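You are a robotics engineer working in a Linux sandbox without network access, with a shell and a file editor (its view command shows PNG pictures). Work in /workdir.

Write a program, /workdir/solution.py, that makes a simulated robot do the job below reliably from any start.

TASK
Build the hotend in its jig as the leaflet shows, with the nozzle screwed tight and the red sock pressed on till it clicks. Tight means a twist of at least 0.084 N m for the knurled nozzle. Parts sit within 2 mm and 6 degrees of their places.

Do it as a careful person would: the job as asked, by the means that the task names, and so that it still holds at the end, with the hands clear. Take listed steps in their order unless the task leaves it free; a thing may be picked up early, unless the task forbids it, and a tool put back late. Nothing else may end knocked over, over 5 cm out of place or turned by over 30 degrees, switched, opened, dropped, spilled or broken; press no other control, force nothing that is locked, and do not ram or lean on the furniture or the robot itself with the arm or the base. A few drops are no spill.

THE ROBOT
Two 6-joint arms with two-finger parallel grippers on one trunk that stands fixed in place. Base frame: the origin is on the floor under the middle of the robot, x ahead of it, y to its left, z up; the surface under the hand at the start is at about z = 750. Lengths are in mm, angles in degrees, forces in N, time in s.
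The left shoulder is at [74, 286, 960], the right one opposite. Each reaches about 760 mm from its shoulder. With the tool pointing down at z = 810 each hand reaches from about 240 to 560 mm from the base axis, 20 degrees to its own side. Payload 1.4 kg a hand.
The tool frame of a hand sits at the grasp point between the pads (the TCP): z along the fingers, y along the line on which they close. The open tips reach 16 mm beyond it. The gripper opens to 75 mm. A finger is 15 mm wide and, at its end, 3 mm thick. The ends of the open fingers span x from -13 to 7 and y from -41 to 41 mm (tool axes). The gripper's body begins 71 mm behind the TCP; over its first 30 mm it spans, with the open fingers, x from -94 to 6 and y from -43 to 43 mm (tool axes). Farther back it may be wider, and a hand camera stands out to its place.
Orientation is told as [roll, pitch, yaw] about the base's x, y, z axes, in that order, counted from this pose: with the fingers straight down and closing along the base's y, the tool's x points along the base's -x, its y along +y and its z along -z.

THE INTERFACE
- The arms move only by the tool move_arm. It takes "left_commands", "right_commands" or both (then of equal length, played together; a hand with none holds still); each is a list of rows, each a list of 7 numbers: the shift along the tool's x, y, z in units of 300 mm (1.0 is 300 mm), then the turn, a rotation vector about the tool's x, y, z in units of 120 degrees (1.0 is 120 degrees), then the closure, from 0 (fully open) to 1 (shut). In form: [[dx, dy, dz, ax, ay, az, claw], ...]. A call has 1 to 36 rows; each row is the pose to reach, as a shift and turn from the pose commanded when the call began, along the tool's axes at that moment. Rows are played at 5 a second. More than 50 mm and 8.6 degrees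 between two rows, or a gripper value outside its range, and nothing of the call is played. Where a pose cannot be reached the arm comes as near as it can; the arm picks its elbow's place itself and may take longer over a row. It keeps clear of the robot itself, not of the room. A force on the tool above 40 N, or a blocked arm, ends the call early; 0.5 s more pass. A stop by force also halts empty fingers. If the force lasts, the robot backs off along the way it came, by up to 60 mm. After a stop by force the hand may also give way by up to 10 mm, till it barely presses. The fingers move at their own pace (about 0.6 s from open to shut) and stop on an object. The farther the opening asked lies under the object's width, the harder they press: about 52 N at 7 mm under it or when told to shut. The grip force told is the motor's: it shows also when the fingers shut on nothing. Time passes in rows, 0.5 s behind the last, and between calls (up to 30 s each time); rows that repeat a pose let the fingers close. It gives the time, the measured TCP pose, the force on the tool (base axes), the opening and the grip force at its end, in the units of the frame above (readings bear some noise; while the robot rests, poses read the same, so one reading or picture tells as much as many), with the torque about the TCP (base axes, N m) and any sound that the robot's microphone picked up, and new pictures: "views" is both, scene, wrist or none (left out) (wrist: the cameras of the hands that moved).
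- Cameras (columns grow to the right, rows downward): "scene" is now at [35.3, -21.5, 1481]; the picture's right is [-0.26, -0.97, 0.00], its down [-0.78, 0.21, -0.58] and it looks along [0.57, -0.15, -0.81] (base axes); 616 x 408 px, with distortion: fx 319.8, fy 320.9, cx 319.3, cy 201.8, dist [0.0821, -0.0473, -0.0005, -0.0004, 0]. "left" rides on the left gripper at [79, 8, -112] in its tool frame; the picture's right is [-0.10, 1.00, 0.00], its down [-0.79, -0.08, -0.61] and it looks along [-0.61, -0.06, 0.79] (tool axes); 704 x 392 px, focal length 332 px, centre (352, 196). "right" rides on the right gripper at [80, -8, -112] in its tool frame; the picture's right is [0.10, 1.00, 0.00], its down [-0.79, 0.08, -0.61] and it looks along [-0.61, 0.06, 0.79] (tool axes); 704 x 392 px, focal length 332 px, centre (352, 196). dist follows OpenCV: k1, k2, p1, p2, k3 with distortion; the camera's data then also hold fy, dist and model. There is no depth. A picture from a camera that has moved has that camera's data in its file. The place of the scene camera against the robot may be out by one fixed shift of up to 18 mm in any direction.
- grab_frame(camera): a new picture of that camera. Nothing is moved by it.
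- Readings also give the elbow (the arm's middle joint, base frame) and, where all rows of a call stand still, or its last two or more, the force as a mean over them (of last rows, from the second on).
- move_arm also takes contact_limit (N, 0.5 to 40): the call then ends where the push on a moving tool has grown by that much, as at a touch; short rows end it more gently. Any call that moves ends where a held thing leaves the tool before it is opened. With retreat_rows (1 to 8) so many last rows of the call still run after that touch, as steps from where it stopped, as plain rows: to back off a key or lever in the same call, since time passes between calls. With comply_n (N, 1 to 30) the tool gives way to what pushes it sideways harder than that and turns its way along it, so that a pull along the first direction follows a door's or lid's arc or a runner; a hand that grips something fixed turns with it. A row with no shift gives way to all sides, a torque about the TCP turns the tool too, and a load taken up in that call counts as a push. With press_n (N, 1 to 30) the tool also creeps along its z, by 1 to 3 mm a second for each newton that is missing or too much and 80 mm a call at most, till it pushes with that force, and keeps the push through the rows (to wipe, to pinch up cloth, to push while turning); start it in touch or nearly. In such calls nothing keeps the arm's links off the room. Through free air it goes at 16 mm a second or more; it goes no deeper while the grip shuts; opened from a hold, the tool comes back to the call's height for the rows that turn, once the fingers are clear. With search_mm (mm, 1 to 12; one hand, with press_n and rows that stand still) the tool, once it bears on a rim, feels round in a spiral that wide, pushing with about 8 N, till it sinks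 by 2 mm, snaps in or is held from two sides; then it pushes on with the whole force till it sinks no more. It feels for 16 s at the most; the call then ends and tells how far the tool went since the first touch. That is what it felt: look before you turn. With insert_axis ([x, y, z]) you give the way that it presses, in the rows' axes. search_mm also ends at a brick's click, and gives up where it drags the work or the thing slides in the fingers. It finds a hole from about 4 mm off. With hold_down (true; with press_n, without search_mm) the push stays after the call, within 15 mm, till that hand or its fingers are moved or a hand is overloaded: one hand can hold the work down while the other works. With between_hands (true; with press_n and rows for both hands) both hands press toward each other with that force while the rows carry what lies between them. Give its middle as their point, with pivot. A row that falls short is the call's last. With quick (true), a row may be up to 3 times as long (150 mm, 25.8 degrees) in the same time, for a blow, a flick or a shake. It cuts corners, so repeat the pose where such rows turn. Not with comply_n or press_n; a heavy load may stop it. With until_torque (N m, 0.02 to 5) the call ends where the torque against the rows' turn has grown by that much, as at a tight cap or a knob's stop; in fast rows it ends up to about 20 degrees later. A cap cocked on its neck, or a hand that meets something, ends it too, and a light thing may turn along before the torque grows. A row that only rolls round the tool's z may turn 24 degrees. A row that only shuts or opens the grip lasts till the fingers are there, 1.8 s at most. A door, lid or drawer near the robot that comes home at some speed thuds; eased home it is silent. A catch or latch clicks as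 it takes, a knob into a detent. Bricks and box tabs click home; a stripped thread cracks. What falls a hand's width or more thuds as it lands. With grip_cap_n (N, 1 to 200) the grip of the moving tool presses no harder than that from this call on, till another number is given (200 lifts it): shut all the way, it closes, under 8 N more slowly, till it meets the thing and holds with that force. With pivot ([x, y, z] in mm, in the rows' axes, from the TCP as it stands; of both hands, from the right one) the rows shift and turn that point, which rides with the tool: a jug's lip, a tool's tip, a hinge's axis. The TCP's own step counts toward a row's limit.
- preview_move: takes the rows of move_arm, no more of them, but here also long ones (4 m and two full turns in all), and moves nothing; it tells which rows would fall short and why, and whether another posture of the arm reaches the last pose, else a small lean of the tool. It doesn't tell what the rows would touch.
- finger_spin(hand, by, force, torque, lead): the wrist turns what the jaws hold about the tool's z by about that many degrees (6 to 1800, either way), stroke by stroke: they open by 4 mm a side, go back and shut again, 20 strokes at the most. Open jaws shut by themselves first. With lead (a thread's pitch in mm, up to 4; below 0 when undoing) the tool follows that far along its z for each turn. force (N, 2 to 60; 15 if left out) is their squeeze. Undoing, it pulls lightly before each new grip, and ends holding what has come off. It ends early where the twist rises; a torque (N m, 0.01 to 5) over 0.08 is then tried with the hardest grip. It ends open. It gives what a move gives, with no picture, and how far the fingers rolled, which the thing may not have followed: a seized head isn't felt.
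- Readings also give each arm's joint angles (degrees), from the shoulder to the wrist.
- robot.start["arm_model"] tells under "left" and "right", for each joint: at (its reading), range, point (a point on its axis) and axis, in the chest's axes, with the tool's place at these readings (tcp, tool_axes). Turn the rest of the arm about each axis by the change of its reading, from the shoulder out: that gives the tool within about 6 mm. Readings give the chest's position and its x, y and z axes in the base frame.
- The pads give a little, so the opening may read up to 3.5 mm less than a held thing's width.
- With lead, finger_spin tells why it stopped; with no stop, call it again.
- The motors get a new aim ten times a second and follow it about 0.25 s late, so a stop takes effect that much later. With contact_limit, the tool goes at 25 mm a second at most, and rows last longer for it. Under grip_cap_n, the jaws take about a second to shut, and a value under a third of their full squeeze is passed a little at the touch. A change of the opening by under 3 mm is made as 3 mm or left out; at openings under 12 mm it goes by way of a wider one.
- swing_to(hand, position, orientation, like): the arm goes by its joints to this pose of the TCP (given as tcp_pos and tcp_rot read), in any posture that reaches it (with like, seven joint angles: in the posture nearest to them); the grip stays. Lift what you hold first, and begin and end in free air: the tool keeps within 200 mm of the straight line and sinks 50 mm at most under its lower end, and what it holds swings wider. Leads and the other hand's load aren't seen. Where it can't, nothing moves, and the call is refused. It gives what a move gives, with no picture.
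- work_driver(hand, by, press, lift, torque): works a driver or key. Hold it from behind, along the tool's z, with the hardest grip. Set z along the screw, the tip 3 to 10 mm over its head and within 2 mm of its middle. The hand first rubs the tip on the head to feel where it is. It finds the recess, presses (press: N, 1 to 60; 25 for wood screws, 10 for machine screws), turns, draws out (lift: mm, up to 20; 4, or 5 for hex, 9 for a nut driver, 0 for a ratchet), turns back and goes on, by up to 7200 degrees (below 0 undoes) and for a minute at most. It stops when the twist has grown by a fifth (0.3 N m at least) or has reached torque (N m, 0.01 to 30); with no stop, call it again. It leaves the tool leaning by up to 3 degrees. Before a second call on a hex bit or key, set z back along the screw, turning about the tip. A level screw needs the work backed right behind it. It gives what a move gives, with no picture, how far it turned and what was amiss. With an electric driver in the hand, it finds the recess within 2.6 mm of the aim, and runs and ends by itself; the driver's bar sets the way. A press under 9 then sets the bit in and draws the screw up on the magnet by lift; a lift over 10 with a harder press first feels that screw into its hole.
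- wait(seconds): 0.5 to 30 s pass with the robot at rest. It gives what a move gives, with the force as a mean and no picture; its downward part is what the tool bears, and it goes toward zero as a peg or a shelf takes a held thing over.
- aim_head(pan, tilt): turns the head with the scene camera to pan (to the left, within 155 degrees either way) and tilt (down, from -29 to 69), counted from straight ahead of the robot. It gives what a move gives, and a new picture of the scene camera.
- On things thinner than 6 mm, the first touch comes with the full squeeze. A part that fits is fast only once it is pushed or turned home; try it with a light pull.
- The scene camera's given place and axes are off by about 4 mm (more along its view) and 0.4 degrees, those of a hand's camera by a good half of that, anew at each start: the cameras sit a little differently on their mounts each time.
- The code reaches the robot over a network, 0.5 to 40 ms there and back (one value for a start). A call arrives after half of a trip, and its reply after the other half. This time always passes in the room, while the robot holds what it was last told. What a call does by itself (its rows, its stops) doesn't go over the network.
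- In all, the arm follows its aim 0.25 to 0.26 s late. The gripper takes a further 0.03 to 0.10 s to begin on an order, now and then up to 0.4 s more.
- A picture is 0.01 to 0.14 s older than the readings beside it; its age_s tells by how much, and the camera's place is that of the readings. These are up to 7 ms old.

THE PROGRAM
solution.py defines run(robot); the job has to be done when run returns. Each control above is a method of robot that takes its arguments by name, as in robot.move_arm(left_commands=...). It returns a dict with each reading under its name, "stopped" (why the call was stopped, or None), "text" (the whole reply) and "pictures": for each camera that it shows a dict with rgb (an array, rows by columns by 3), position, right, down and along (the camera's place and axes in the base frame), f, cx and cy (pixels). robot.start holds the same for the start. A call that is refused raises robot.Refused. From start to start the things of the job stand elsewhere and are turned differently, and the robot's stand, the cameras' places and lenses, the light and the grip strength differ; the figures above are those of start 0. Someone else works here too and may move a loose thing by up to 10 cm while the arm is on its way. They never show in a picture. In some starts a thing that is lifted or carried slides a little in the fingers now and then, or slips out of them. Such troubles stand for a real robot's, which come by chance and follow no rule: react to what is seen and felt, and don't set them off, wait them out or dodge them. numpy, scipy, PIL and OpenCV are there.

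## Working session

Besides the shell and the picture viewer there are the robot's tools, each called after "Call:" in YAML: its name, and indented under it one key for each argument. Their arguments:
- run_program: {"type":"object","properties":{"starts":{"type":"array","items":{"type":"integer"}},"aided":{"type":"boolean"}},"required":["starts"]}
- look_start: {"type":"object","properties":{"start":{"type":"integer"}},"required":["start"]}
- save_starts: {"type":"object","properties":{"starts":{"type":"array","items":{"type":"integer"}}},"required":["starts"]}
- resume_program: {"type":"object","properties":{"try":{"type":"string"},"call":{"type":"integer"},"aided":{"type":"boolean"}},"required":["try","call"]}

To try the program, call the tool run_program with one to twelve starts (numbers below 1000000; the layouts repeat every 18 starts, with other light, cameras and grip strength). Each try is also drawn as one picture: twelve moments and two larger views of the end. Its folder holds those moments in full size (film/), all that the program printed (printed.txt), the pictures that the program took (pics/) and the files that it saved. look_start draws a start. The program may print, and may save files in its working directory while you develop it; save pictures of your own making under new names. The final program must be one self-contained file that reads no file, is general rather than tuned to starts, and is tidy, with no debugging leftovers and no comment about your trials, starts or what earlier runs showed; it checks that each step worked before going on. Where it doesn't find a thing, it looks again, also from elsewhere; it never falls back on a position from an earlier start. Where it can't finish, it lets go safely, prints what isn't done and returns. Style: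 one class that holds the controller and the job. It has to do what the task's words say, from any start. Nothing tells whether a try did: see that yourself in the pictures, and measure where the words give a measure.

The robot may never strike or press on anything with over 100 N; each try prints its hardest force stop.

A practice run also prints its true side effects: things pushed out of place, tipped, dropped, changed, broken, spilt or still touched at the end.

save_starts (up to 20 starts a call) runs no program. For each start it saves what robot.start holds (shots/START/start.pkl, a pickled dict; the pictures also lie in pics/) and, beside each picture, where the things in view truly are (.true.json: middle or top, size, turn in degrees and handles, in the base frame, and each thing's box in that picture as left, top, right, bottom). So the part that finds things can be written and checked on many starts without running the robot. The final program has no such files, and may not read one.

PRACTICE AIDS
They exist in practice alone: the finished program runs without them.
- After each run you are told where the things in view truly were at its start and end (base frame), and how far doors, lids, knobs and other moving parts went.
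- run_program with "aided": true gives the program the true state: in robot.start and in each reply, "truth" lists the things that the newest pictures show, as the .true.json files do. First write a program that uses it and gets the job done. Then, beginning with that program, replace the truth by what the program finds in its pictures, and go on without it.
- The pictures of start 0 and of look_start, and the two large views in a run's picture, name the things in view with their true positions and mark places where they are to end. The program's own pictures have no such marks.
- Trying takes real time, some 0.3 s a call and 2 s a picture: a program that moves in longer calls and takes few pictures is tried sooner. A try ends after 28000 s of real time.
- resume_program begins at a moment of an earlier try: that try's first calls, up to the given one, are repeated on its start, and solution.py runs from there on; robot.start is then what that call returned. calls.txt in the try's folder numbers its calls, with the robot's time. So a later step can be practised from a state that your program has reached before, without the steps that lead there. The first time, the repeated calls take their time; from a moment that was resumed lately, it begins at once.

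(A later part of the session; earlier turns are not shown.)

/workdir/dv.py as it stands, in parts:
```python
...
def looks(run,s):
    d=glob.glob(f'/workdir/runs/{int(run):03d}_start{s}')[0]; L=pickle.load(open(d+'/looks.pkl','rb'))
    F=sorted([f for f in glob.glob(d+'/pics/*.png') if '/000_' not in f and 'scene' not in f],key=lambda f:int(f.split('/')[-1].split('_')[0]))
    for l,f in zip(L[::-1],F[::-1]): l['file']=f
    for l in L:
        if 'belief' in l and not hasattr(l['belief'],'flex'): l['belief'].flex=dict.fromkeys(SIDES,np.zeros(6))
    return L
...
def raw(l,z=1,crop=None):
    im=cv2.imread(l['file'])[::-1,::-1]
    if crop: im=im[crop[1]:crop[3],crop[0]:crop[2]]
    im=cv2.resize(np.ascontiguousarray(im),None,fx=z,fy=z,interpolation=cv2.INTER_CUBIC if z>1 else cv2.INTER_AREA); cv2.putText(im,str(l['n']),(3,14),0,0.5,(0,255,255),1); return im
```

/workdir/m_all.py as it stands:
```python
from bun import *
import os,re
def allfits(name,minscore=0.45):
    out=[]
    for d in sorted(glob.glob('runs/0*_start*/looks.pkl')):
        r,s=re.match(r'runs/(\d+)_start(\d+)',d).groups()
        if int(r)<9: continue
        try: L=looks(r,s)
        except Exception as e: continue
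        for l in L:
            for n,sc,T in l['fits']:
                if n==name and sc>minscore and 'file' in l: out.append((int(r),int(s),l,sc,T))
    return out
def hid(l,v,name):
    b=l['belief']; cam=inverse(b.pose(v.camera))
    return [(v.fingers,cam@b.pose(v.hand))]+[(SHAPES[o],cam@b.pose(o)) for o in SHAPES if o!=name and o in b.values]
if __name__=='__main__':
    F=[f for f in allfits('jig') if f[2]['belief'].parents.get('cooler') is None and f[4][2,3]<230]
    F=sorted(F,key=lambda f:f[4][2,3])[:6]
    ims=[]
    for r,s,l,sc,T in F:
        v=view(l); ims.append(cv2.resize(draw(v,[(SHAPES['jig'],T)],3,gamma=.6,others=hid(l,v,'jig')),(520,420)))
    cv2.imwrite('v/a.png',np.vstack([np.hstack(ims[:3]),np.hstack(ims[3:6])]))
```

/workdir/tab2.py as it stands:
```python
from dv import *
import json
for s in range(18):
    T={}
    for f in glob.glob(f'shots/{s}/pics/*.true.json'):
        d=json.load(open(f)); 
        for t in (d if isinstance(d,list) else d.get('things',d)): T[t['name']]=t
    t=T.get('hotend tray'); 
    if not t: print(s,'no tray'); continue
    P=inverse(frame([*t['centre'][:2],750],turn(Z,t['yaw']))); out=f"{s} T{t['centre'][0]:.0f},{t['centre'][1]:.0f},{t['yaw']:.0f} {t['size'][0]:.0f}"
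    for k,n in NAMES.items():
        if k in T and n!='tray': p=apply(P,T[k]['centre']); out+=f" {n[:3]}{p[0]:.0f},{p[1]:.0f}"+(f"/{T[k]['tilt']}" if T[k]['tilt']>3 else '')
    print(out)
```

```bash
cd /workdir && cat src/f_plan.py src/g_job.py
```

```text
from e_belief import *
from collections import namedtuple

BENCH = 750.0
OPENING = 75.0
# support, seat: the part it sits on and where. entry: how far above the seat it first meets a rim. short: how far
# above the seat it is let go. ways: equal ways round. grips: closing direction, width and point on the part.
Part = namedtuple('Part', 'support seat entry short ways grips bites squeeze')
PARTS = {
    'cooler': Part('jig', (0, 7.9, 15.5), 12, 0, 2, [(0, 22, (0, 0, 38)), (90, 28, (0, 0, 38))], (7, 4), 25),
    'shroud': Part('cooler', (0, -7.05, 15.4), 32, 0, 1, [(a, 37, (0, 3, 20)) for a in (90, 270)], (8, 4), 20),
    'fan': Part('shroud', (0, -12.7, 2.7), 26, 9, 1, [(a, w, (0, 0, 24)) for a, w in ((0, 10), (90, 30), (180, 10), (270, 30))], (5, 3), 15),
    'ring': Part('cooler', (0, 0, 44.5), 3.5, 0, 36, [(0, 18, (0, 0, 6))], (3.5, 2), 20),
    'core': Part('ring', (0, 0, 6), 4, 0, 36, [(0, 20, (0, 0, 10.5))], (5, 3), 25),
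    'nozzle': Part('core', (0, 0, -14.3), 30.1, 10, 36, [(0, 12.6, (0, 0, 34.5))], (3.5, 2), 40),
    'sock': Part('core', (0, 0, 5.8), 19, 5, 36, [(0, 26, (0, 0, 15))], (7, 4), 10),
}
Grasp = namedtuple('Grasp', 'pose width gap cost')


def upright(position, yaw=0.0):
    return frame(position, turn(Z, yaw))


def hand_pose(position, yaw=0.0, pitch=0.0):
    """A tool pose: fingers down, leaned by `pitch` about the closing line, then turned about the vertical."""
    return frame(position, turn(Z, yaw) @ turn(Y, pitch) @ DOWN)


def finger_points(width):
    heights = np.array([16, 12, 7, 1, -5, -11, -20, -30, -42, -52])
    back, thick = (np.interp(-heights, [-16, 11, 42, 62], sizes) for sizes in ([-7.5, -30, -62, -90], [2.9, 7.6, 20.4, 27]))
    return np.concatenate([np.c_[6.2 + (back - 6.2) * share, side * (width / 2 + thick * out), heights] for side in (1, -1)
                           for share, out in ((0, 0), (0, 1), (0.33, 0.7), (0.67, 0.4), (1, 0.2))])


def lattice(*sides):
    return np.stack(np.meshgrid(*sides), -1).reshape(-1, len(sides))


BODY = np.r_[lattice(np.linspace(-94, 6, 5), np.linspace(-45, 45, 5), [-64, -100]),
             lattice([20, 45], [0], [-118]), lattice([72, 100], [-22, 0, 22], [-108, -142])]


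def grasps_of(name):
    part, corners, grasps = PARTS[name], SHAPES[name].corners, []
    for direction, width, point in part.grips:
        for pitch in range(-135, 136, 5):
            for rank, bite in enumerate(part.bites):
                pose = hand_pose(point, direction, pitch) @ frame([2, 0, bite - 16])
                x, y, z = apply(inverse(pose), corners).T
                if not ((np.abs(y) > width / 2 + 1) & (z < 18) & (x < 6.5) & (x > 0.9 * z - 23)).any():
                    grasps += [Grasp(pose, width, gap, 0.5 * rank + cost) for gap, cost in ((12, 0), (6, 0.7))]
    return grasps


class Terrain:
    """What the hand has to keep clear of: the known things as a height map, and the gear behind them as a wall."""
    CORNER, SIZE, MARGINS = np.array([100, -600]), (1200, 700), (0, 1, 3, 7)

    def __init__(self, poses, without):
        self.back = max(poses[name][0, 3] for name in ('jig', 'tray')) + 62
        self.press = poses['tray'][1, 3]
        heights = np.full(self.SIZE, BENCH, np.float32)
        heights[:, int(self.back + 8 - self.CORNER[0]):] = BENCH + 5
        triangles = np.concatenate([apply(pose, SHAPES[name].triangles) for name, pose in poses.items() if name not in without])
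        for triangle in triangles[np.argsort(triangles[..., 2].max(1))]:
            cv2.fillConvexPoly(heights, np.int32((triangle[:, :2] - self.CORNER) * 8), float(triangle[:, 2].max()), shift=3)
        self.heights = [cv2.dilate(heights, cv2.getStructuringElement(cv2.MORPH_ELLIPSE, (2 * m + 1,) * 2)) for m in self.MARGINS]

    def above(self, points, level=0):
        """How far points lie above the map, as widened by the margin of that level."""
        cells = np.clip((points[..., :2] - self.CORNER + 0.5).astype(int), 0, np.array(self.SIZE[::-1]) - 1)
        return points[..., 2] - self.heights[level][cells[..., 1], cells[..., 0]]

    def before_wall(self, points):
        lean = np.maximum(points[..., 2] - BENCH - 55, 0) * 0.45
        wall = self.back + np.where(np.abs(points[..., 1] - self.press) < 110, np.minimum(lean, 35), lean)
        return np.where(points[..., 2] < BENCH + 30, 30, wall - points[..., 0])

    def cost(self, hand, poses, joints, widths):
        """A price for holding the tool at each of these poses; about 10 and more where it would touch."""
        def placed(points):
            return points @ poses[:, :3, :3].transpose(0, 2, 1) + poses[:, None, :3, 3]

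        shut = finger_points(0)
        tips = placed(shut + (finger_points(1) - shut) * widths[:, None, None])
        wrist = spins(Z, SIDES[hand] * joints[:, 0]) @ spins(Y, joints[:, 1:4].sum(1) - np.pi)
        motor = placed(-TCP_FROM_WRIST[None]) + lattice([-30, 105], [-30, 30], [-33, 45]) @ wrist.transpose(0, 2, 1)
        body = np.concatenate([placed(BODY), motor], 1)
        cost = 0
        for level, (weight, need) in enumerate(((4, 0.3), (1, 0.8), (0.4, 1.3))):
            cost = cost + weight * np.clip(need - self.above(tips, level).min(1), 0, 4)
        lowest, nearest = self.above(body, 3).min(1), self.before_wall(np.concatenate([body, tips], 1)).min(1)
        return cost + (np.maximum(12 - lowest, 0) / 4) ** 2 + (np.maximum(15 - nearest, 0) / 10) ** 2
from f_plan import *

FLIGHT = BENCH + 130
OTHER = {'left': 'right', 'right': 'left'}


class Trouble(Exception):
    """A step that did not work out."""


class Assembler:
    def __init__(self, robot):
        self.robot, start = robot, robot.start
        self.stands = {hand: frame(np.array(start['arm_model'][hand]['point'][0]) * [1, 1, 0] + start['chest position'])
                       for hand in SIDES}
        self.belief = Belief(self.stands)
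        self.note(start)
        self.aim = dict(self.belief.joints)
        self.claw = dict.fromkeys(SIDES, 0.0)
        self.white, self.looks = {}, dict.fromkeys(SIDES, 0)
        for hand in SIDES:
            picture = start['pictures'][hand]
            axes = Rotation.from_matrix(np.array([picture[axis] for axis in ('right', 'down', 'along')]).T).as_matrix()
            mount = inverse(self.reading(hand)) @ frame(picture['position'], axes)
            self.belief.put((hand, 'camera'), mount, spread(1.3, 1.3, 3.5, 0.2, 0.2, 0.2, mount[:3, :3]), hand)
            self.white[hand] = np.median(picture['rgb'][20:120].reshape(-1, 3), 0)

    # ---- Moving ----

    def reading(self, hand):
        turned = Rotation.from_euler('xyz', self.reply[hand + '_tcp_rot'], degrees=True).as_matrix()
        return frame(self.reply[hand + '_tcp_pos'], turned @ DOWN)

    def note(self, reply):
        self.reply = reply
        for hand in SIDES:
            self.belief.arm_read(hand, solve(hand, inverse(self.stands[hand]) @ self.reading(hand)))

    def width(self, hand):
        return self.reply[hand + '_width']

    def play(self, hand, aims, width=None, **options):
        """Send joint aims as rows, with more rows between those that lie far apart."""
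        if width is not None:
            self.claw[hand] = float(np.clip(1 - width / OPENING, 0, 1))
        path = [self.aim[hand]]
        for aim in aims:
            step = offset(links(hand, aim)[0], links(hand, path[-1])[0])
            count = int(max(np.linalg.norm(step[:3]) / 30, np.linalg.norm(step[3:]) / (6.5 * DEGREE))) + 1
            path += list(np.linspace(path[-1], aim, count + 1)[1:])
        start = inverse(links(hand, path[0])[0])
        steps = [start @ links(hand, aim)[0] for aim in path[1:]]
        rows = [[*map(float, np.r_[step[:3, 3] / 300, np.degrees(rotvec(step[:3, :3])) / 120]), self.claw[hand]] for step in steps]
        self.note(self.robot.move_arm(**{hand + '_commands': rows}, views='none', **options))
        self.aim[hand] = self.belief.joints[hand] if self.reply['stopped'] else path[-1]
        self.belief.flex[hand] = (self.belief.joints[hand] - self.aim[hand]) * FLEX

    def aims_along(self, hand, poses):
        """Joint aims that lead the tool through true poses, each joint led by its lag and slack."""
        joints, slack, aim = self.belief.joints[hand], self.belief.slack[hand], self.aim[hand]
        place, aims = joints + slack, []
        for pose in poses:
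            wanted = self.belief.joints_for(hand, pose)
            way = wanted - place
            moves = np.abs(way) > 0.07 * DEGREE
            led = np.where(way > 0, np.maximum(wanted + SLACK + LAG_UP, aim + 0.7 * way),
                           np.minimum(wanted - SLACK - LAG_DOWN, aim + 0.7 * way))
            aim = np.clip(np.where(moves, led, aim), *JOINT_RANGE)
            place = np.where(moves, wanted, place)
            aims.append(aim)
        return aims

    def line(self, hand, goal, pace=12.0, width=None, **options):
        """Lead the tool straight to a true pose, by `pace` mm a row."""
        here = self.belief.pose(hand)
        way = offset(goal, here)
        count = int(np.clip(max(np.linalg.norm(way[:3]), np.linalg.norm(way[3:]) * 150) / pace + 1, 1, 24))
        aims = self.aims_along(hand, [nudged(here, way * k / count) for k in range(1, count + 1)])
        self.play(hand, aims + aims[-1:], width, **options)

    def swing(self, hand, goal):
        """Go to a true pose by the joints, through free air."""
        aim = np.clip(self.belief.joints_for(hand, goal), *JOINT_RANGE)
        pose = self.stands[hand] @ links(hand, aim)[0]
        turned = Rotation.from_matrix(pose[:3, :3] @ DOWN).as_euler('xyz', degrees=True)
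        self.note(self.robot.swing_to(hand=hand, position=pose[:3, 3].tolist(), orientation=turned.tolist(),
                                      like=np.insert(np.degrees(aim), 2, 0).tolist()))
        self.aim[hand] = aim

    def grip(self, hand, width, **options):
        self.play(hand, [self.aim[hand]] * 2, width, **options)

    # ---- Seeing ----

    def look(self, hand):
        view = View(self.robot.grab_frame(camera=hand)['pictures'][hand], self.white[hand])
        view.hand, view.camera, view.fingers = hand, (hand, 'camera'), fingers(self.width(hand))
        return view

    def hiders(self, view, name):
        """The shapes, with their poses against the camera, that may hide a thing."""
        camera = inverse(self.belief.pose(view.camera))
        known = [(SHAPES[other], other) for other in SHAPES if other != name and other in self.belief.values]
        return [(shape, camera @ self.belief.pose(key)) for shape, key in [(view.fingers, view.hand), *known]]

    def track(self, view, name):
        """Look for a thing where it is expected and learn from what is seen. Gives the fit's score."""
        self.belief.loosen(name, spread(0.15, 0.15, 0, 0, 0, 0.15) if name in ('jig', 'tray') else spread(*[0.1] * 6))
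        expected, _, covariance = self.belief.relative(name, view.camera)
        score, measured, evidence, share = match(view, SHAPES[name], expected, covariance, self.hiders(view, name))
        if score > 0.42:
            self.belief.learn(name, view.camera, measured, evidence)
        return score

    def calibrate(self, hand):
        """Find where a hand's camera truly sits, from the fingers as it sees them at three openings."""
        views = []
        for width in (OPENING, 35, 0):
            self.grip(hand, width)
            views.append(self.look(hand))
        expected, _, covariance = self.belief.relative(hand, (hand, 'camera'))
        self.belief.learn(hand, (hand, 'camera'), *match_fingers(views, expected, covariance))

    def lookout(self, hand, target, distance=250.0, aside=0.0):
        """A tool pose from which the camera sees a point just short of the fingertips, or None."""
        outward = np.asarray(target) - self.stands[hand][:3, 3]
        for pitch in range(-15, -46, -5):
            pose = hand_pose(target, np.degrees(np.arctan2(outward[1], outward[0])) + aside, pitch)
            pose = pose @ frame(-self.belief.values[hand, 'camera'][:3, 3] - turn(Y, -24) @ Z * distance)
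            if leeway(self.belief.joints_for(hand, pose)) > 3:
                return pose
        return None

    # ---- Planning ----

    def terrain(self, *without):
        return Terrain({name: self.belief.pose(name) for name in SHAPES if name in self.belief.values}, without)

    def costs(self, terrain, hand, poses, widths):
        """The price of each tool pose, counting the reach to it and to a hover above it."""
        joints = self.belief.joints_for(hand, poses)
        hover = poses + np.outer([0, 0, 30, 0], [0, 0, 0, 1])
        room = np.minimum(leeway(joints), leeway(self.belief.joints_for(hand, hover)) + 1)
        costs, usable = np.full(len(poses), np.inf), (room > 1.5) & (poses[:, 2, 2] < -0.25)
        if usable.any():
            lean = np.degrees(np.arctan2(poses[usable, 2, 0], -poses[usable, 2, 2]))
            costs[usable] = (terrain.cost(hand, poses[usable], joints[usable], widths[usable]) + 5 / room[usable]
                             + ((lean + 10) / 40) ** 2 + (poses[usable, 2, 1] / 0.2) ** 2)
        return costs

    def options(self, terrain, name, grasps, pose, hands=SIDES):
        """For each hand and grasp, the lowest price of holding a part at a pose, and the tool pose that has it."""
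        ways = np.array([pose @ upright(0 * Z, yaw) for yaw in np.arange(PARTS[name].ways) * 360 / PARTS[name].ways])
        poses = ways[None] @ np.array([grasp.pose for grasp in grasps])[:, None]
        widths = np.repeat([grasp.width + grasp.gap for grasp in grasps], len(ways))
        costs = np.array([self.costs(terrain, hand, poses.reshape(-1, 4, 4), widths).reshape(poses.shape[:2]) for hand in hands])
        return costs.min(2), poses[np.arange(len(grasps)), costs.argmin(2)]

    def seat_of(self, name):
        return self.belief.pose(PARTS[name].support) @ frame(PARTS[name].seat)

    def stages(self, name, terrain):
        """Poses on the free bench before the tray in which a part can be put down, to be taken anew."""
        spots = lattice(np.arange(290, min(terrain.back - 170, 370), 30), np.arange(-120, 121, 40), [BENCH])
        ring = circle(1, 0)[None] * np.array([0, 15, 30, 45])[:, None, None]
        spots = np.array([spot for spot in spots if terrain.above(spot + ring, 3).min() > -1])
        spots = [spots[np.linalg.norm(spots[:, :2] - [330, y], axis=1).argmin()] for y in (-50, 50)]
        if name == 'nozzle':
            lying = frame(Z * 6.3, turn(Y, 82.5)) @ frame(-Z * 32)
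            return [upright(spot, yaw) @ lying for spot in spots for yaw in range(0, 360, 20)]
        return [upright(spot, yaw) for spot in spots for yaw in range(0, max(360 // PARTS[name].ways, 15), 15)]

    def plan(self, name):
        """The next move of a part on its way to its seat: hand, grasp, tool poses at both ends, and the stage on
        which it is put down (None for the seat)."""
        grasps, terrain = grasps_of(name), self.terrain(name)
        own = np.array([grasp.cost for grasp in grasps]) + 3
        start, takes = self.options(terrain, name, grasps, self.belief.pose(name))
        places = [shifted(self.seat_of(name), Z * PARTS[name].short)]
        costs, puts = self.options(terrain, name, grasps, places[0])
        costs, puts, rest = costs[None], puts[None], np.zeros(1)
        if (start + own + costs).min() > 7:
            places += self.stages(name, terrain)
            costs, puts = (np.array(each) for each in zip(*[self.options(terrain, name, grasps, place) for place in places]))
            hops = np.array([(costs + own + each).min((1, 2)) for each in costs])
            rest = np.r_[0, (hops + np.r_[0, hops[1:, 0]]).min(1)[1:]]
        total = start + own + costs + rest[:, None, None]
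        place, side, k = np.unravel_index(total.argmin(), total.shape)
        if not total.min() < 40:
            raise Trouble(f'no grasp of the {name} is in reach')
        self.total = total.min(), start[side, k], costs[place, side, k], rest[place]
        return list(SIDES)[side], grasps[k], takes[side, k], puts[place, side, k], places[place] if place else None

    # ---- Handling ----

    def raised(self, hand, pose, height):
        """A pose lifted by so much and, where that is high, drawn back a little to stay in reach."""
        inward = unit((self.stands[hand] - pose)[:3, 3] * [1, 1, 0])
        return shifted(pose, Z * height + inward * 0.35 * max(height - 30, 0))

    def rise(self, hand):
        here = self.belief.pose(hand)
        if here[2, 3] < FLIGHT - 10:
            self.line(hand, self.raised(hand, here, FLIGHT - here[2, 3]), 25)

    def park(self, hand):
        rest = hand_pose([240, -SIDES[hand] * 420, 960], -SIDES[hand] * 33)
        if np.linalg.norm(offset(rest, self.belief.pose(hand))[:3]) > 40:
            self.rise(hand)
            self.swing(hand, rest)

    def travel(self, hand, goal, width=None):
        """Bring the tool to a pose, passing over all that stands on the bench, with the other arm out of the way."""
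        self.park(OTHER[hand])
        self.rise(hand)
        self.swing(hand, self.raised(hand, goal, max(FLIGHT - goal[2, 3], 0)))
        self.line(hand, goal, 20, width)

    def settle(self, hand, goal, tolerance=0.5, tries=3, pace=8.0):
        """Lead the tool to a pose, and make up for what it falls short."""
        for _ in range(tries):
            self.line(hand, goal, pace)
            if np.linalg.norm(offset(goal, self.belief.pose(hand))[:3] * [1, 1, 0.6]) < tolerance:
                break

    def watch(self, hand, *names):
        view = self.look(hand)
        return [self.track(view, name) for name in dict.fromkeys(names)]

    def pick(self, name, hand, grasp, take):
        hold = inverse(self.belief.pose(name)) @ take
        self.travel(hand, self.raised(hand, take, 55), grasp.width + grasp.gap)
        self.watch(hand, 'tray', name)
        self.settle(hand, shifted(self.belief.pose(name) @ hold, Z * 18), 1.0, 2)
        self.watch(hand, name)
        self.settle(hand, self.belief.pose(name) @ hold, 0.8)
        self.grip(hand, 0, grip_cap_n=PARTS[name].squeeze)
        reached = inverse(self.belief.pose(name) @ hold) @ self.belief.pose(hand)
        slip = frame(reached[:3, 3] * [1, 0, 1], turn(Y, np.degrees(rotvec(reached[:3, :3])[1])))
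        self.belief.put(name, inverse(hold @ slip), spread(1.2, 0.3, 1.2, 0.7, 2.5, 0.7), hand)
        self.line(hand, shifted(self.belief.pose(hand), Z * 30), 6)
        self.watch(hand, name)

    def tool_for(self, name, hand, place, near):
        """The tool pose that has the held part at a place, the way round that comes nearest to a given pose."""
        ways = PARTS[name].ways
        poses = [place @ upright(0 * Z, yaw) @ inverse(self.belief.values[name]) for yaw in np.arange(ways) * 360 / ways]
        return max(poses, key=lambda pose: np.trace(pose[:3, :3].T @ near[:3, :3]))

    def height(self, name):
        """How far a part is above its seat."""
        return (inverse(self.seat_of(name)) @ self.belief.pose(name))[2, 3]

    def relax(self, hand):
        """Bring the aim to where the arm is, so that it presses on nothing."""
        self.play(hand, [self.belief.joints[hand]] * 2)

    def insert(self, name, hand, put, goal):
        """Lower the held part to `goal` mm above its seat. Where it bears on a rim, lift it and feel for the gap."""
        part = PARTS[name]

        def at(height, ahead=0.0, aside=0.0):
            pose = self.tool_for(name, hand, shifted(self.seat_of(name), Z * height), put)
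            outward = unit((pose - self.stands[hand])[:3, 3] * [1, 1, 0])
            return shifted(pose, outward * ahead + np.cross(Z, outward) * aside)

        self.travel(hand, at(part.entry + 30))
        self.watch(hand, name, 'jig', part.support)
        self.settle(hand, at(part.entry + 5), 1.0)
        self.watch(hand, name, 'jig', part.support)
        self.settle(hand, at(part.entry + 3), 0.8)
        level, misses = part.entry, 0
        while misses < 15:
            low = max(level - 6, goal - 4)
            if misses:
                path = [at(level + 2), at(level + 2.5, 0.7), at(level + 1, 0.7), at(level - 1, 0.7), at(level - 3, 0.7)]
                path += [at(level - 4, 0.7 - 0.25 * k, 1.6 * np.sin(k * np.pi / 3)) for k in range(1, 10)] + [at(low)]
            else:
                path = [at(height) for height in np.linspace(self.height(name), low, 5)[1:]]
            aims = self.aims_along(hand, path)
            self.play(hand, aims + aims[-1:])
            self.err(name)
            if misses % 3 == 1 or self.height(name) < goal + 1.2:
                self.belief.loosen(name, spread(0.4, 0.05, 0.4, 0.2, 1.5, 0.2))
                self.watch(hand, name, 'jig', part.support)
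                self.err(name)
            if self.height(name) < goal + (1.2 if misses < 3 else 2.8):
                return
            misses = 0 if self.height(name) < level - 2.2 else misses + 1
            level = level if misses else self.height(name)
        raise Trouble(f'the {name} does not go in')

    def release(self, name, hand, width):
        self.relax(hand)
        self.grip(hand, width)
        self.belief.put(name, frame(PARTS[name].seat), spread(0.4, 0.4, 2, 1, 1, 1), PARTS[name].support)
        self.line(hand, shifted(self.belief.pose(hand), Z * 25), 6)
```

```bash
cd /workdir && cat devjob.py lg.py dv.py t_search.py t_s2.py; cat solution.py; ls; ls runs
```

```text
"dev subclass: logging, truth"
import sys; sys.path.insert(0,'/workdir/src')
from g_job import *
import pickle,copy,time,traceback
np.set_printoptions(precision=1,suppress=True,linewidth=200)
NAMES={'hotend jig':'jig','hotend tray':'tray','finned cooler':'cooler','fan shroud':'shroud','small fan':'fan','insulator ring':'ring','heater core':'core','knurled nozzle':'nozzle','silicone sock':'sock'}
def d6(v): return np.r_[v[:3],np.degrees(v[3:])]
class Spy:
    def __init__(s,robot,job):
        s.r,s.job,s.n=robot,job,0; s.start=robot.start; s.Refused=robot.Refused
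    def __getattr__(s,name):
        def call(**kw):
            s.n+=1; r=getattr(s.r,name)(**kw); s.job.called(name,kw,r); return r
        return call
class Dev(Assembler):
    def __init__(s,robot):
        s.out=open('log.txt','w'); s.looks_log=[]; s.truth={}; s.t0=time.time(); s.pending=None
        s.take(robot.start); Assembler.__init__(s,Spy(robot,s))
    def say(s,*a): print(*a,file=s.out,flush=True)
    def take(s,r):
        for t in r.get('truth',[]):
            if t['name'] in NAMES: s.truth[NAMES[t['name']]]=t
    def called(s,name,kw,r):
        s.take(r); s.lastr=r
        hand=kw.get('hand') or ('left' if 'left_commands' in kw else 'right' if 'right_commands' in kw else None)
        if hand and 'time' in r: s.pending=(name,hand,{k:v for k,v in kw.items() if k not in('hand','views','position','orientation','like') and 'commands' not in k})
    def note(s,r):
        Assembler.note(s,r)
        if s.pending:
            name,h,kw=s.pending; s.pending=None; T=s.belief.pose(h)
            extra=[l for l in r['text'].split('\n') if l.strip() and not l.startswith(('time','left_','right_','chest','head pan')) and 'joints allow' not in l]
            s.say(f"#{s.robot.n} t={r['time']:.0f} {name[:5]} {h[0]} {T[:3,3]} ypr={Rotation.from_matrix(T[:3,:3]@DOWN).as_euler('ZYX',degrees=True)} F={np.round(r.get(h+'_mean force',r[h+'_force'])).astype(int)} w={r[h+'_width']} g={r[h+'_finger_force']:.0f}",kw or '',r['stopped'] or '',*extra)
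    def look(s,hand):
        v=Assembler.look(s,hand); v.n=s.robot.n; p={k:x for k,x in s.lastr['pictures'][hand].items() if k!='rgb'}
        s.looks_log.append(dict(n=v.n,hand=hand,pic=p,white=s.white[hand],width=s.width(hand),belief=copy.deepcopy(s.belief),truth=dict(s.truth),seen=[NAMES.get(t['name']) for t in s.lastr.get('truth',[])],fits=[]))
        return v
    def track(s,view,name,*a,**k):
        before=s.belief.pose(name); sc=Assembler.track(s,view,name,*a,**k); T=s.belief.pose(name)
        if sc:
            s.looks_log[-1]['fits'].append((name,sc,s.belief.relative(name,view.camera)[0]))
            t=s.truth.get(name); c=apply(T,Z*SHAPES[name].corners[:,2].max()/2) if t else 0
            if name not in SIDES: s.say(f'   #{view.n} {name} {sc:.2f} moved {d6(offset(T,before))}',f"vs truth {c-t['centre']} yaw {np.degrees(np.arctan2(T[1,0],T[0,0])):.1f}/{t['yaw']} tilt {np.degrees(np.arccos(min(1,T[2,2]))):.1f}/{t['tilt']}" if t else '')
        return sc
    def seed(s,n):
        t=s.truth[n]; s.belief.put(n,frame([*t['centre'][:2],750 if n in('jig','tray') else t['foot_top_z'][0]],turn(Z,t['yaw'])),spread(3,3,.2,.1,.1,2) if n in('jig','tray') else spread(2,2,.7,1.5+t['tilt']*.7,1.5+t['tilt']*.7,2))
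    def save(s):
        pickle.dump(s.looks_log,open('looks.pkl','wb')); print('calls',s.robot.n,'looks',len(s.looks_log),'real %.0f cpu %.0f'%(time.time()-s.t0,time.process_time()))
    def guard(s,f):
        try: f()
        except Exception: s.say(traceback.format_exc()); print(traceback.format_exc()[-400:])
        s.save()
    def seed_all(s):
        for h in SIDES: s.park(h); s.calibrate(h)
        for h,spots in(('left',[('tray',[-110,0,0],0),('tray',[0,0,0],15)]),('right',[('tray',[100,0,0],0),('jig',[0,0,20],0)])):
            for k,(n,p,a) in enumerate(spots):
                if n not in s.truth: continue
                t=s.truth[n]; P=apply(upright([*t['centre'][:2],755],t['yaw']),p); T=s.lookout(h,P,230,a)
                if T is None: continue
                s.travel(h,T,[0,30][k]); v=s.look(h)
                for n in SHAPES:
                    if n in s.truth and n not in s.belief.values and s.truth[n]['tilt']<30: s.seed(n)
                for n in SHAPES:
                    if n in s.belief.values: s.track(v,n)
    def err(s,name):
        seat=s.seat_of(name); T=inverse(seat)@s.belief.pose(name); R=seat[:3,:3]; st=360/PARTS[name].ways; e=np.r_[R@T[:3,3],np.degrees(R@T[:3,2])[:2],(np.degrees(np.arctan2(T[1,0],T[0,0]))+st/2)%st-st/2]; s.say('      ERR',name,e); return e
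    def checkpoint(s,tag,**kw):
        pickle.dump(({k:v for k,v in s.__dict__.items() if k not in('robot','out','looks_log','lastr')},s.robot.n,kw),open(f'cp_{tag}.pkl','wb')); s.say('CHECKPOINT',tag,s.robot.n)
    @classmethod
    def restore(c,robot,path):
        s=c.__new__(c); d,n,s.kw=pickle.load(open(path,'rb')); s.__dict__.update(d); s.robot=Spy(robot,s); s.robot.n=n; s.out=open('log.txt','w'); s.looks_log=[]; s.t0=time.time(); s.take(robot.start); return s
    def orbit(s,hand,target,names,dist=150,views=((-75,-20),(-40,-50),(0,-65),(0,-10),(35,-45),(75,-15),(110,-5),(-110,-5))):
        o=target-s.stands[hand][:3,3]; ter=s.terrain()
        for aside,pitch in views:
            T=hand_pose(target,np.degrees(np.arctan2(o[1],o[0]))+aside,pitch)@frame(-s.belief.values[hand,'camera'][:3,3]-turn(Y,-24)@Z*(dist+45))
            q=s.belief.joints_for(hand,T)
            if leeway(q)<3 or ter.cost(hand,T[None],q[None],np.array([75.]))[0]>.5 or ter.above(apply(T,finger_points(75)),3).min()<8: continue
            s.travel(hand,T,75); s.watch(hand,*names); s.looks_log[-1]['orbit']=names
    @classmethod
    def from_look(c,robot,run,cp,n):
        "resume right after picture call n of a run, with the aim set to the measured pose"
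        s=c.restore(robot,f'/workdir/runs/{run}/cp_{cp}.pkl'); l=[l for l in pickle.load(open(f'/workdir/runs/{run}/looks.pkl','rb')) if l['n']==n][0]
        s.belief=l['belief']; s.robot.n=n; s.lookrec=l; return s
"brief log: python lg.py run start [from to]"
import sys,re
f=f'/workdir/runs/{int(sys.argv[1]):03d}_start{sys.argv[2]}/log.txt'; L=open(f).read().split('\n')
if len(sys.argv)>3:
    a,b=int(sys.argv[3]),int(sys.argv[4]); n=0
    for l in L:
        m=re.match(r'\s*#(\d+)',l); n=int(m.group(1)) if m else n
        if a<=n<=b: print(re.sub(r' +',' ',l).replace('[ ','[')[:200])
else:
    out=''; n=0
    for l in L:
        m=re.match(r'\s*#(\d+)',l); n=int(m.group(1)) if m else n
        if 'ERR' in l: out+=' %d:'%n+','.join(l.split('[')[1].strip(' ]').split()[:3])
        elif not m and l.strip() and 'CHECKP' not in l: out+='\n#%d '%n+re.sub(r' +',' ',l)[:200]
        elif m and l.startswith('#') and re.search(r'g=\d+\s+(\{.*?\})?\s*[a-zA-Z]',l): out+='\n'+l.split()[0]+' '+re.sub(r'.*g=\d+\s+(\{.*?\})?\s*','',l)[:150]+'\n'
    print(out)
"dev helpers"
import sys; sys.path.insert(0,'/workdir/src')
from e_belief import *; from sheet import load,sheet,get
import pickle,time
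np.set_printoptions(precision=2,suppress=True,linewidth=200)
NAMES={'hotend jig':'jig','hotend tray':'tray','finned cooler':'cooler','fan shroud':'shroud','small fan':'fan','insulator ring':'ring','heater core':'core','knurled nozzle':'nozzle','silicone sock':'sock'}
def toolpose(r,h): return frame(r[h+'_tcp_pos'],Rotation.from_euler('xyz',r[h+'_tcp_rot'],degrees=True).as_matrix()@DOWN)
def campose(p): return frame(p['position'],Rotation.from_matrix(np.array([p['right'],p['down'],p['along']]).T).as_matrix())
def d6(v): return np.r_[v[:3],np.degrees(v[3:])]
def draw(view,items,z=3,pad=12,others=(),gamma=0.8,text=''):
    U=[view.trace(view.outline(sh,T,[o for o in items if o[0] is not sh]+list(others),500),T)[1] for sh,T in items]
    A=np.concatenate(U)
    if not len(A): A=np.array([[300,150],[400,250]])
    lo=np.maximum(A.min(0)-pad,0).astype(int); hi=(A.max(0)+pad).astype(int)
    if z>20: z=min(6,z/(hi-lo).max())
    im=cv2.resize((255*(view.rgb[lo[1]:hi[1],lo[0]:hi[0],::-1]/255.)**gamma).astype(np.uint8),None,fx=z,fy=z,interpolation=cv2.INTER_CUBIC)
    for u,c in zip(U,[(0,255,255),(255,0,255),(0,255,0),(255,255,0),(0,128,255)]*3):
        for p in (u-lo+0.5)*z-0.5: cv2.circle(im,(int(p[0]*8),int(p[1]*8)),5,c,-1,cv2.LINE_AA,3)
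    im=np.ascontiguousarray(im[::-1,::-1]); cv2.putText(im,text,(2,12),0,0.45,(0,0,255),1,cv2.LINE_AA)
    return im
import glob
def looks(run,s):
    d=glob.glob(f'/workdir/runs/{int(run):03d}_start{s}')[0]; L=pickle.load(open(d+'/looks.pkl','rb'))
    F=sorted([f for f in glob.glob(d+'/pics/*.png') if '/000_' not in f and 'scene' not in f],key=lambda f:int(f.split('/')[-1].split('_')[0]))
    for l,f in zip(L[::-1],F[::-1]): l['file']=f
    for l in L:
        if 'belief' in l and not hasattr(l['belief'],'flex'): l['belief'].flex=dict.fromkeys(SIDES,np.zeros(6))
    return L
def view(l):
    v=View({**l['pic'],'rgb':cv2.imread(l['file'])[:,:,::-1]},l['white']); v.hand=l['hand']; v.camera=(v.hand,'camera'); v.fingers=fingers(l['width']); return v
def raw(l,z=1,crop=None):
    im=cv2.imread(l['file'])[::-1,::-1]
    if crop: im=im[crop[1]:crop[3],crop[0]:crop[2]]
    im=cv2.resize(np.ascontiguousarray(im),None,fx=z,fy=z,interpolation=cv2.INTER_CUBIC if z>1 else cv2.INTER_AREA); cv2.putText(im,str(l['n']),(3,14),0,0.5,(0,255,255),1); return im
from dv import *
from e_search import *
def prep(l):
    v=view(l); b=l['belief']; v.room,_,v.doubt=b.relative(None,v.camera); v.hid=[(v.fingers,b.relative(v.hand,v.camera)[0])]; return v
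def terr(name,T,t):
    c=apply(T,(SHAPES[name].corners.min(0)+SHAPES[name].corners.max(0))/2); tilt=np.degrees(np.arccos(np.clip(T[2,2],-1,1)))
    yaw=(np.degrees(np.arctan2(T[1,0],T[0,0]))-t['yaw']+180)%360-180
    if name=='cooler': yaw=(yaw+90)%180-90
    return np.linalg.norm((c-t['centre'])[:2]),tilt-t['tilt'],0 if name in ROUND or t['tilt']>30 else yaw
def survey(r,s,ks=(0,1,3,4),names=('jig','shroud','sock','core','cooler','fan','ring','nozzle'),keep=None):
    L=looks(r,s); t0=time.time(); truth=L[-1]['truth']; V=[]; res={n:[] for n in names}
    for k in ks:
        l=L[2+k]; l=dict(l,belief=L[3+k]['belief']) if 0 else l; v=prep(l); b=l['belief']
        if 'tray' not in b.values: b.put('tray',upright([*truth['tray']['centre'][:2],750],truth['tray']['yaw']),spread(3,3,.2,.1,.1,2))
        E,_,C=b.relative('tray',v.camera); met,seen,ev,_=match(v,SHAPES['tray'],E,C,v.hid)
        if met>.3: b.learn('tray',v.camera,seen,ev)
        v=prep(l); tr=b.pose('tray'); H=v.hid+[(SHAPES['tray'],v.room@tr)]; allowed=np.interp(AREA[...,0]-tr[0,3],[50,85,90],[1,.5,0])
        for name in names:
            floor=lambda p:750+4*(name not in('jig','tray') and (np.abs(apply(inverse(tr),p)[:2])<[158,46]).all())
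            P=patches(v,name,H,allowed,6 if name=='nozzle' else 4); F=search(v,name,SHAPES[name],P,H,floor)
            if keep is not None: keep.append((k,v,name,P,F))
            if not F or name not in truth: res[name].append('-'); continue
            T=upright([*truth['tray']['centre'][:2],750],truth['tray']['yaw'])@inverse(tr)@inverse(v.room)@F[0].seen
            e=terr(name,T,truth[name]); res[name].append(f"{F[0].score*100:.0f}"+('x' if e[0]>(25 if name=='jig' else 14) else 'o' if abs(e[1])>13 or abs(e[2])>12 else ''))
            if F[0].score>.85: H=H+[(SHAPES[name],F[0].seen)]
    print(f'{s}:',' '.join(n[:3]+' '+','.join(x) for n,x in res.items()),'%.0fs'%(time.time()-t0),flush=True)
if __name__=='__main__':
  for d in sorted(glob.glob('runs/00[78]_start*'))[int(sys.argv[1])::int(sys.argv[2])]: survey(d[5:8],d.split('start')[1],(1,3,4))
from t_search import *
def show(r,s,k,names):
    L=looks(r,s); l=L[2+k]; v=prep(l); b=l['belief']; tr=b.pose('tray'); im=cv2.resize(v.rgb[:,:,::-1].astype(np.uint8),None,fx=1.1,fy=1.1); T=[]
    for name,c in zip(names,[(0,255,255),(255,0,255),(0,255,0),(255,255,0),(0,128,255)]):
        floor=lambda p:750+4*(name not in('jig','tray') and (np.abs(apply(inverse(tr),p)[:2])<[158,46]).all())
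        P=patches(v,name,v.hid); F=search(v,name,SHAPES[name],P,v.hid,floor)
        for p in P: cv2.drawMarker(im,tuple(int(x) for x in v.project(apply(v.room,p))*1.1),c,cv2.MARKER_TILTED_CROSS,9,2)
        for f in F[:1]:
            U=v.trace(v.outline(SHAPES[name],f.seen,v.hid),f.seen)[1]*1.1
            for u in U: cv2.circle(im,(int(u[0]),int(u[1])),0,c)
            T.append((f'{name}{f.score:.2f}',U.mean(0),c))
    im=np.ascontiguousarray(im[::-1,::-1])
    for t,u,c in T: cv2.putText(im,t,(int(im.shape[1]-u[0]),int(im.shape[0]-u[1]-12)),0,.45,c,1)
    return im
if __name__=='__main__':
    N=['cooler','fan','ring','nozzle']
    cv2.imwrite('v/a.png',np.vstack([np.hstack([show(7,3,1,N),show(7,3,3,N)]),np.hstack([show(7,0,1,N),show(7,5,3,N)])]))
import sys; sys.path.insert(0,'/workdir')
from devjob import *
def run(robot):
    j=Dev.from_look(robot,'026_start0','near',480); j.aim['right']=j.belief.joints['right']+np.radians([-0.2,0.5,0.6,0,0.1,1.9])
    def main():
        h='right'; j.relax(h); j.grip(h,24); j.belief.put('nozzle',frame(PARTS['nozzle'].seat),spread(.3,.3,.3,1,1,1),'core'); j.line(h,shifted(j.belief.pose(h),Z*25),6)
        name='sock'; j.seed(name)
        hand,grasp,take,put,stage=j.plan(name); j.say('PLAN',name,hand,np.array(j.total),grasp.width,grasp.gap,stage is not None)
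        j.pick(name,hand,grasp,take); j.checkpoint('sock_up',hand=hand,grasp=grasp,put=put)
        j.insert(name,hand,put,PARTS[name].short)
        j.release(name,hand,grasp.width+10); j.watch(hand,name,'jig'); j.err(name); j.say('TRUTH',j.truth[name])
        j.orbit('right',apply(j.belief.pose('jig'),[0,5,65]),['jig','cooler','shroud','fan','ring','core','nozzle','sock'],150,((-30,-55),(35,-45)))
        def at(up): return hand_pose(apply(j.belief.pose(name),[0,0,22+up]),-10,0)@frame([1,0,-16])
        j.travel(h,at(25),12); j.watch(h,name,'jig'); j.settle(h,at(3),.8); j.checkpoint('press')
        base=j.aims_along(h,[at(0)])[0]; P=apply(inverse(j.belief.values[h,'stand']),apply(j.belief.pose(name),[0,0,22]))
        last=0
        for F in (2,4,6,8,10,13,16,20,24):
            j.play(h,[base+give(h,base,P,-Z*f) for f in np.linspace(last,F,4)[1:].tolist()+[F]]); last=F
            j.say('   ',F,'off',d6(offset(j.belief.pose(h),at(0))),[k for k in j.reply if not k.startswith(('left','right','chest','head'))]); j.look(h); j.say('TRUTH',j.truth[name]['centre'],j.truth[name]['tilt'],j.truth[name]['foot_top_z'])
        j.play(h,[base+give(h,base,P,-Z*f) for f in np.linspace(last,0,8)]); j.line(h,at(30)); j.belief.loosen(name,spread(.1,.1,2,1,1,1)); j.watch(h,name); j.err(name)
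        j.orbit('right',apply(j.belief.pose('jig'),[0,5,65]),['jig','cooler','shroud','fan','ring','core','nozzle','sock'],150,((-30,-55),(35,-45)))
    j.guard(main)
__pycache__
an1.py
an2.py
an3.py
an4.py
bun.py
dev.py
devjob.py
dv.py
fin3.pkl
geo.py
jigfits.pkl
kin.py
lg.py
m2.py
m_all.py
m_all2.py
m_col.py
m_fin.py
m_fin2.py
m_fin3.py
m_jig.py
m_parts.py
m_stack.py
m_tray.py
mont.py
old_shapes.py
pics
plt.py
runs
sheet.py
shots
sights.pkl
solution.py
src
start0
t1.py
t2.py
t3.py
t4.py
t5.py
t6.py
t_p.py
t_s2.py
t_s3.py
t_search.py
tab.py
tab2.py
v
vis0.py
002_start1
003_start0
004_start0
005_start14
005_start2
005_start5
006_start4
007_start0
007_start1
007_start2
007_start3
007_start4
007_start5
007_start6
007_start7
007_start8
008_start11
008_start12
008_start14
008_start15
008_start17
008_start9
009_start0
009_start4
010_start1
010_start20
011_start20
012_start19
013_start0
014_start0
014_start2
015_start0
016_start0
017_start0
018_start6
019_start0
019_start2
020_start0
021_start0
022_start0
023_start0
024_start0
025_start0
026_start0
027_start0
```

View /workdir/start0/pics/000_scene.png

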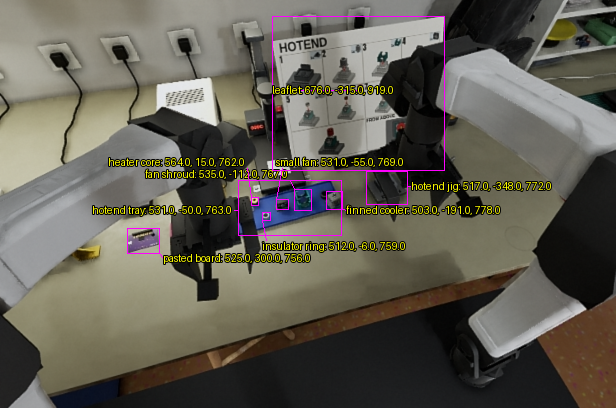

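```bash
cd /workdir && cat t_s3.py; export OPENBLAS_NUM_THREADS=1; cat > t_v1.py <<'E'
from dv import *
L=looks(7,3); print([(l['n'],l['hand'],l['width']) for l in L])
cv2.imwrite('v/a.png',np.vstack([np.hstack([raw(L[2+k]) for k in ks]) for ks in ((0,1),(3,4))]))
E
python3 t_v1.py; python3 tab2.py | head -40
```

```text
from t_search import *
ims=[]
for r,s,k in((7,3,1),(7,4,1),(7,5,1),(7,7,1),(8,11,1),(8,14,1),(8,17,1),(7,8,1)):
    L=looks(r,s); l=L[2+k]; v=prep(l); t=L[-1]['truth']; b=l['belief']; tr=b.pose('tray'); T=tr@inverse(upright([*t['tray']['centre'][:2],750],t['tray']['yaw']))
    c=v.project(apply(v.room@T,t['cooler']['centre'])).astype(int); x,y=np.clip(c-[45,45],0,v.size-91)
    a=v.rgb[y:y+90,x:x+90,::-1]; m=v.maps[2+METAL,PAD:-PAD,PAD:-PAD][y:y+90,x:x+90,None]*np.ones(3)*255
    bg=np.clip(v.colour[y:y+90,x:x+90,1:2]*300+60,0,255)*np.ones(3)
    ims.append(cv2.resize(np.vstack([a[::-1,::-1],m[::-1,::-1],bg[::-1,::-1]]).astype(np.uint8),None,fx=2.1,fy=2.1,interpolation=cv2.INTER_CUBIC))
row=np.hstack(ims); F=[]
from m_all import allfits
A=allfits('fan',.5); A.sort(key=lambda f:(inverse(f[4])[1,3])/np.linalg.norm(f[4][:3,3]))
for r,s,l,sc,T in A[:4]+A[-4:]:
    v=view(l); c=v.project(apply(T,[0,0,15])).astype(int); h=int(27*332/T[2,3]); x,y=np.clip(c-h,0,v.size-2*h-1); F.append(cv2.resize((255*(v.rgb[y:y+2*h,x:x+2*h,::-1][::-1,::-1]/255)**.6).astype(np.uint8),(189,189),interpolation=cv2.INTER_CUBIC))
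print([int(inverse(f[4])[1,3]) for f in A[:4]+A[-4:]])
cv2.imwrite('v/a.png',np.vstack([row,np.hstack(F)]))
[(1, 'left', 75.0), (2, 'right', 75.0), (7, 'right', 0.0), (10, 'right', 30.0), (13, 'right', 0.0), (17, 'left', 0.0), (20, 'left', 30.0), (23, 'left', 0.0)]
0 T531,-50,-86 320 jig296,-35 coo139,-38 shr62,-0 fan5,-0 rin-45,-16 cor-63,37/5 noz-108,-17 soc-136,17
1 T534,-52,-92 320 jig260,-14 coo134,-36 shr73,-10 fan5,0 rin-45,-16 cor-80,19 noz-163,-34/105 soc-137,17
2 T479,55,-90 320 jig248,-34 coo125,0 shr56,-17 fan5,0 rin-45,-16 cor-123,-38/5 noz-47,49/95 soc-121,14
3 T479,5,-90 320 jig227,7 coo125,0 shr62,0 fan5,0 rin-45,-16 cor-68,28 noz-151,-40/93 soc-140,3
4 T529,-45,-90 320 jig232,-3 coo130,29 shr86,-23 fan5,0 rin-45,-16 cor-111,-58 noz-153,-35/93 soc-109,21
5 T432,-49,-89 320 jig225,2 coo125,1 shr62,-0 fan5,-0 rin-44,-17 cor-78,34 noz-157,50/88 soc-136,14
6 T429,105,-90 320 jig279,-48 coo134,-59 shr62,0 fan5,0 rin-45,-16 cor-80,18 noz-91,54/98 soc-132,-17
7 T529,5,-90 320 jig270,-44 coo145,-3 shr62,0 fan5,0 rin-45,-16 cor-78,-57/25 noz-49,28/82 soc-136,16
8 T529,5,-90 320 jig289,6 coo92,-56 shr62,0 fan5,0 rin-45,-16 cor-181,-24/90 noz-90,-26/92 soc-136,16
9 T479,155,-90 320 jig248,14 coo115,35 shr62,-0 fan5,0 rin-45,-16 cor-159,-57/23 noz-52,-58/82 soc-114,17
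10 T529,55,-90 320 jig266,-26 coo79,-59 shr62,0 fan5,0 rin-45,-16 cor-80,18 noz-93,-38/82 soc-130,9
11 T479,105,-90 320 jig245,-1 coo147,19 shr62,0 fan5,0 rin-45,-16 cor-132,-20 noz-97,-49/95 soc-136,16
12 T479,155,-90 320 jig292,2 coo147,-56 shr59,18 fan5,0 rin-45,-16 cor-48,38/5 noz-123,-34/82 soc-136,16
13 T520,54,-91 320 jig272,-33 coo125,0 shr62,0 fan5,0 rin-46,-17 cor-85,-16 noz-123,-106/82 soc-175,19
14 T429,155,-90 320 jig277,-14 coo118,27 shr62,-0 fan5,0 rin-45,-16 cor-80,18 noz-49,56/102 soc-136,16
15 T520,1,-95 320 jig274,5 coo146,33 shr61,0 fan5,0 rin-46,-16 cor-83,57/25 noz-62,-84/82 soc-136,16
16 T466,-50,-90 320 jig295,-36 coo145,35 shr62,1 fan5,0 rin-45,-16 cor-112,69 noz-91,-2/82 soc-136,16
17 T529,155,-90 320 jig247,-28 coo208,50/98 shr62,0 fan5,0 rin-45,-16 cor-69,32 noz-108,-18 soc-136,16
```

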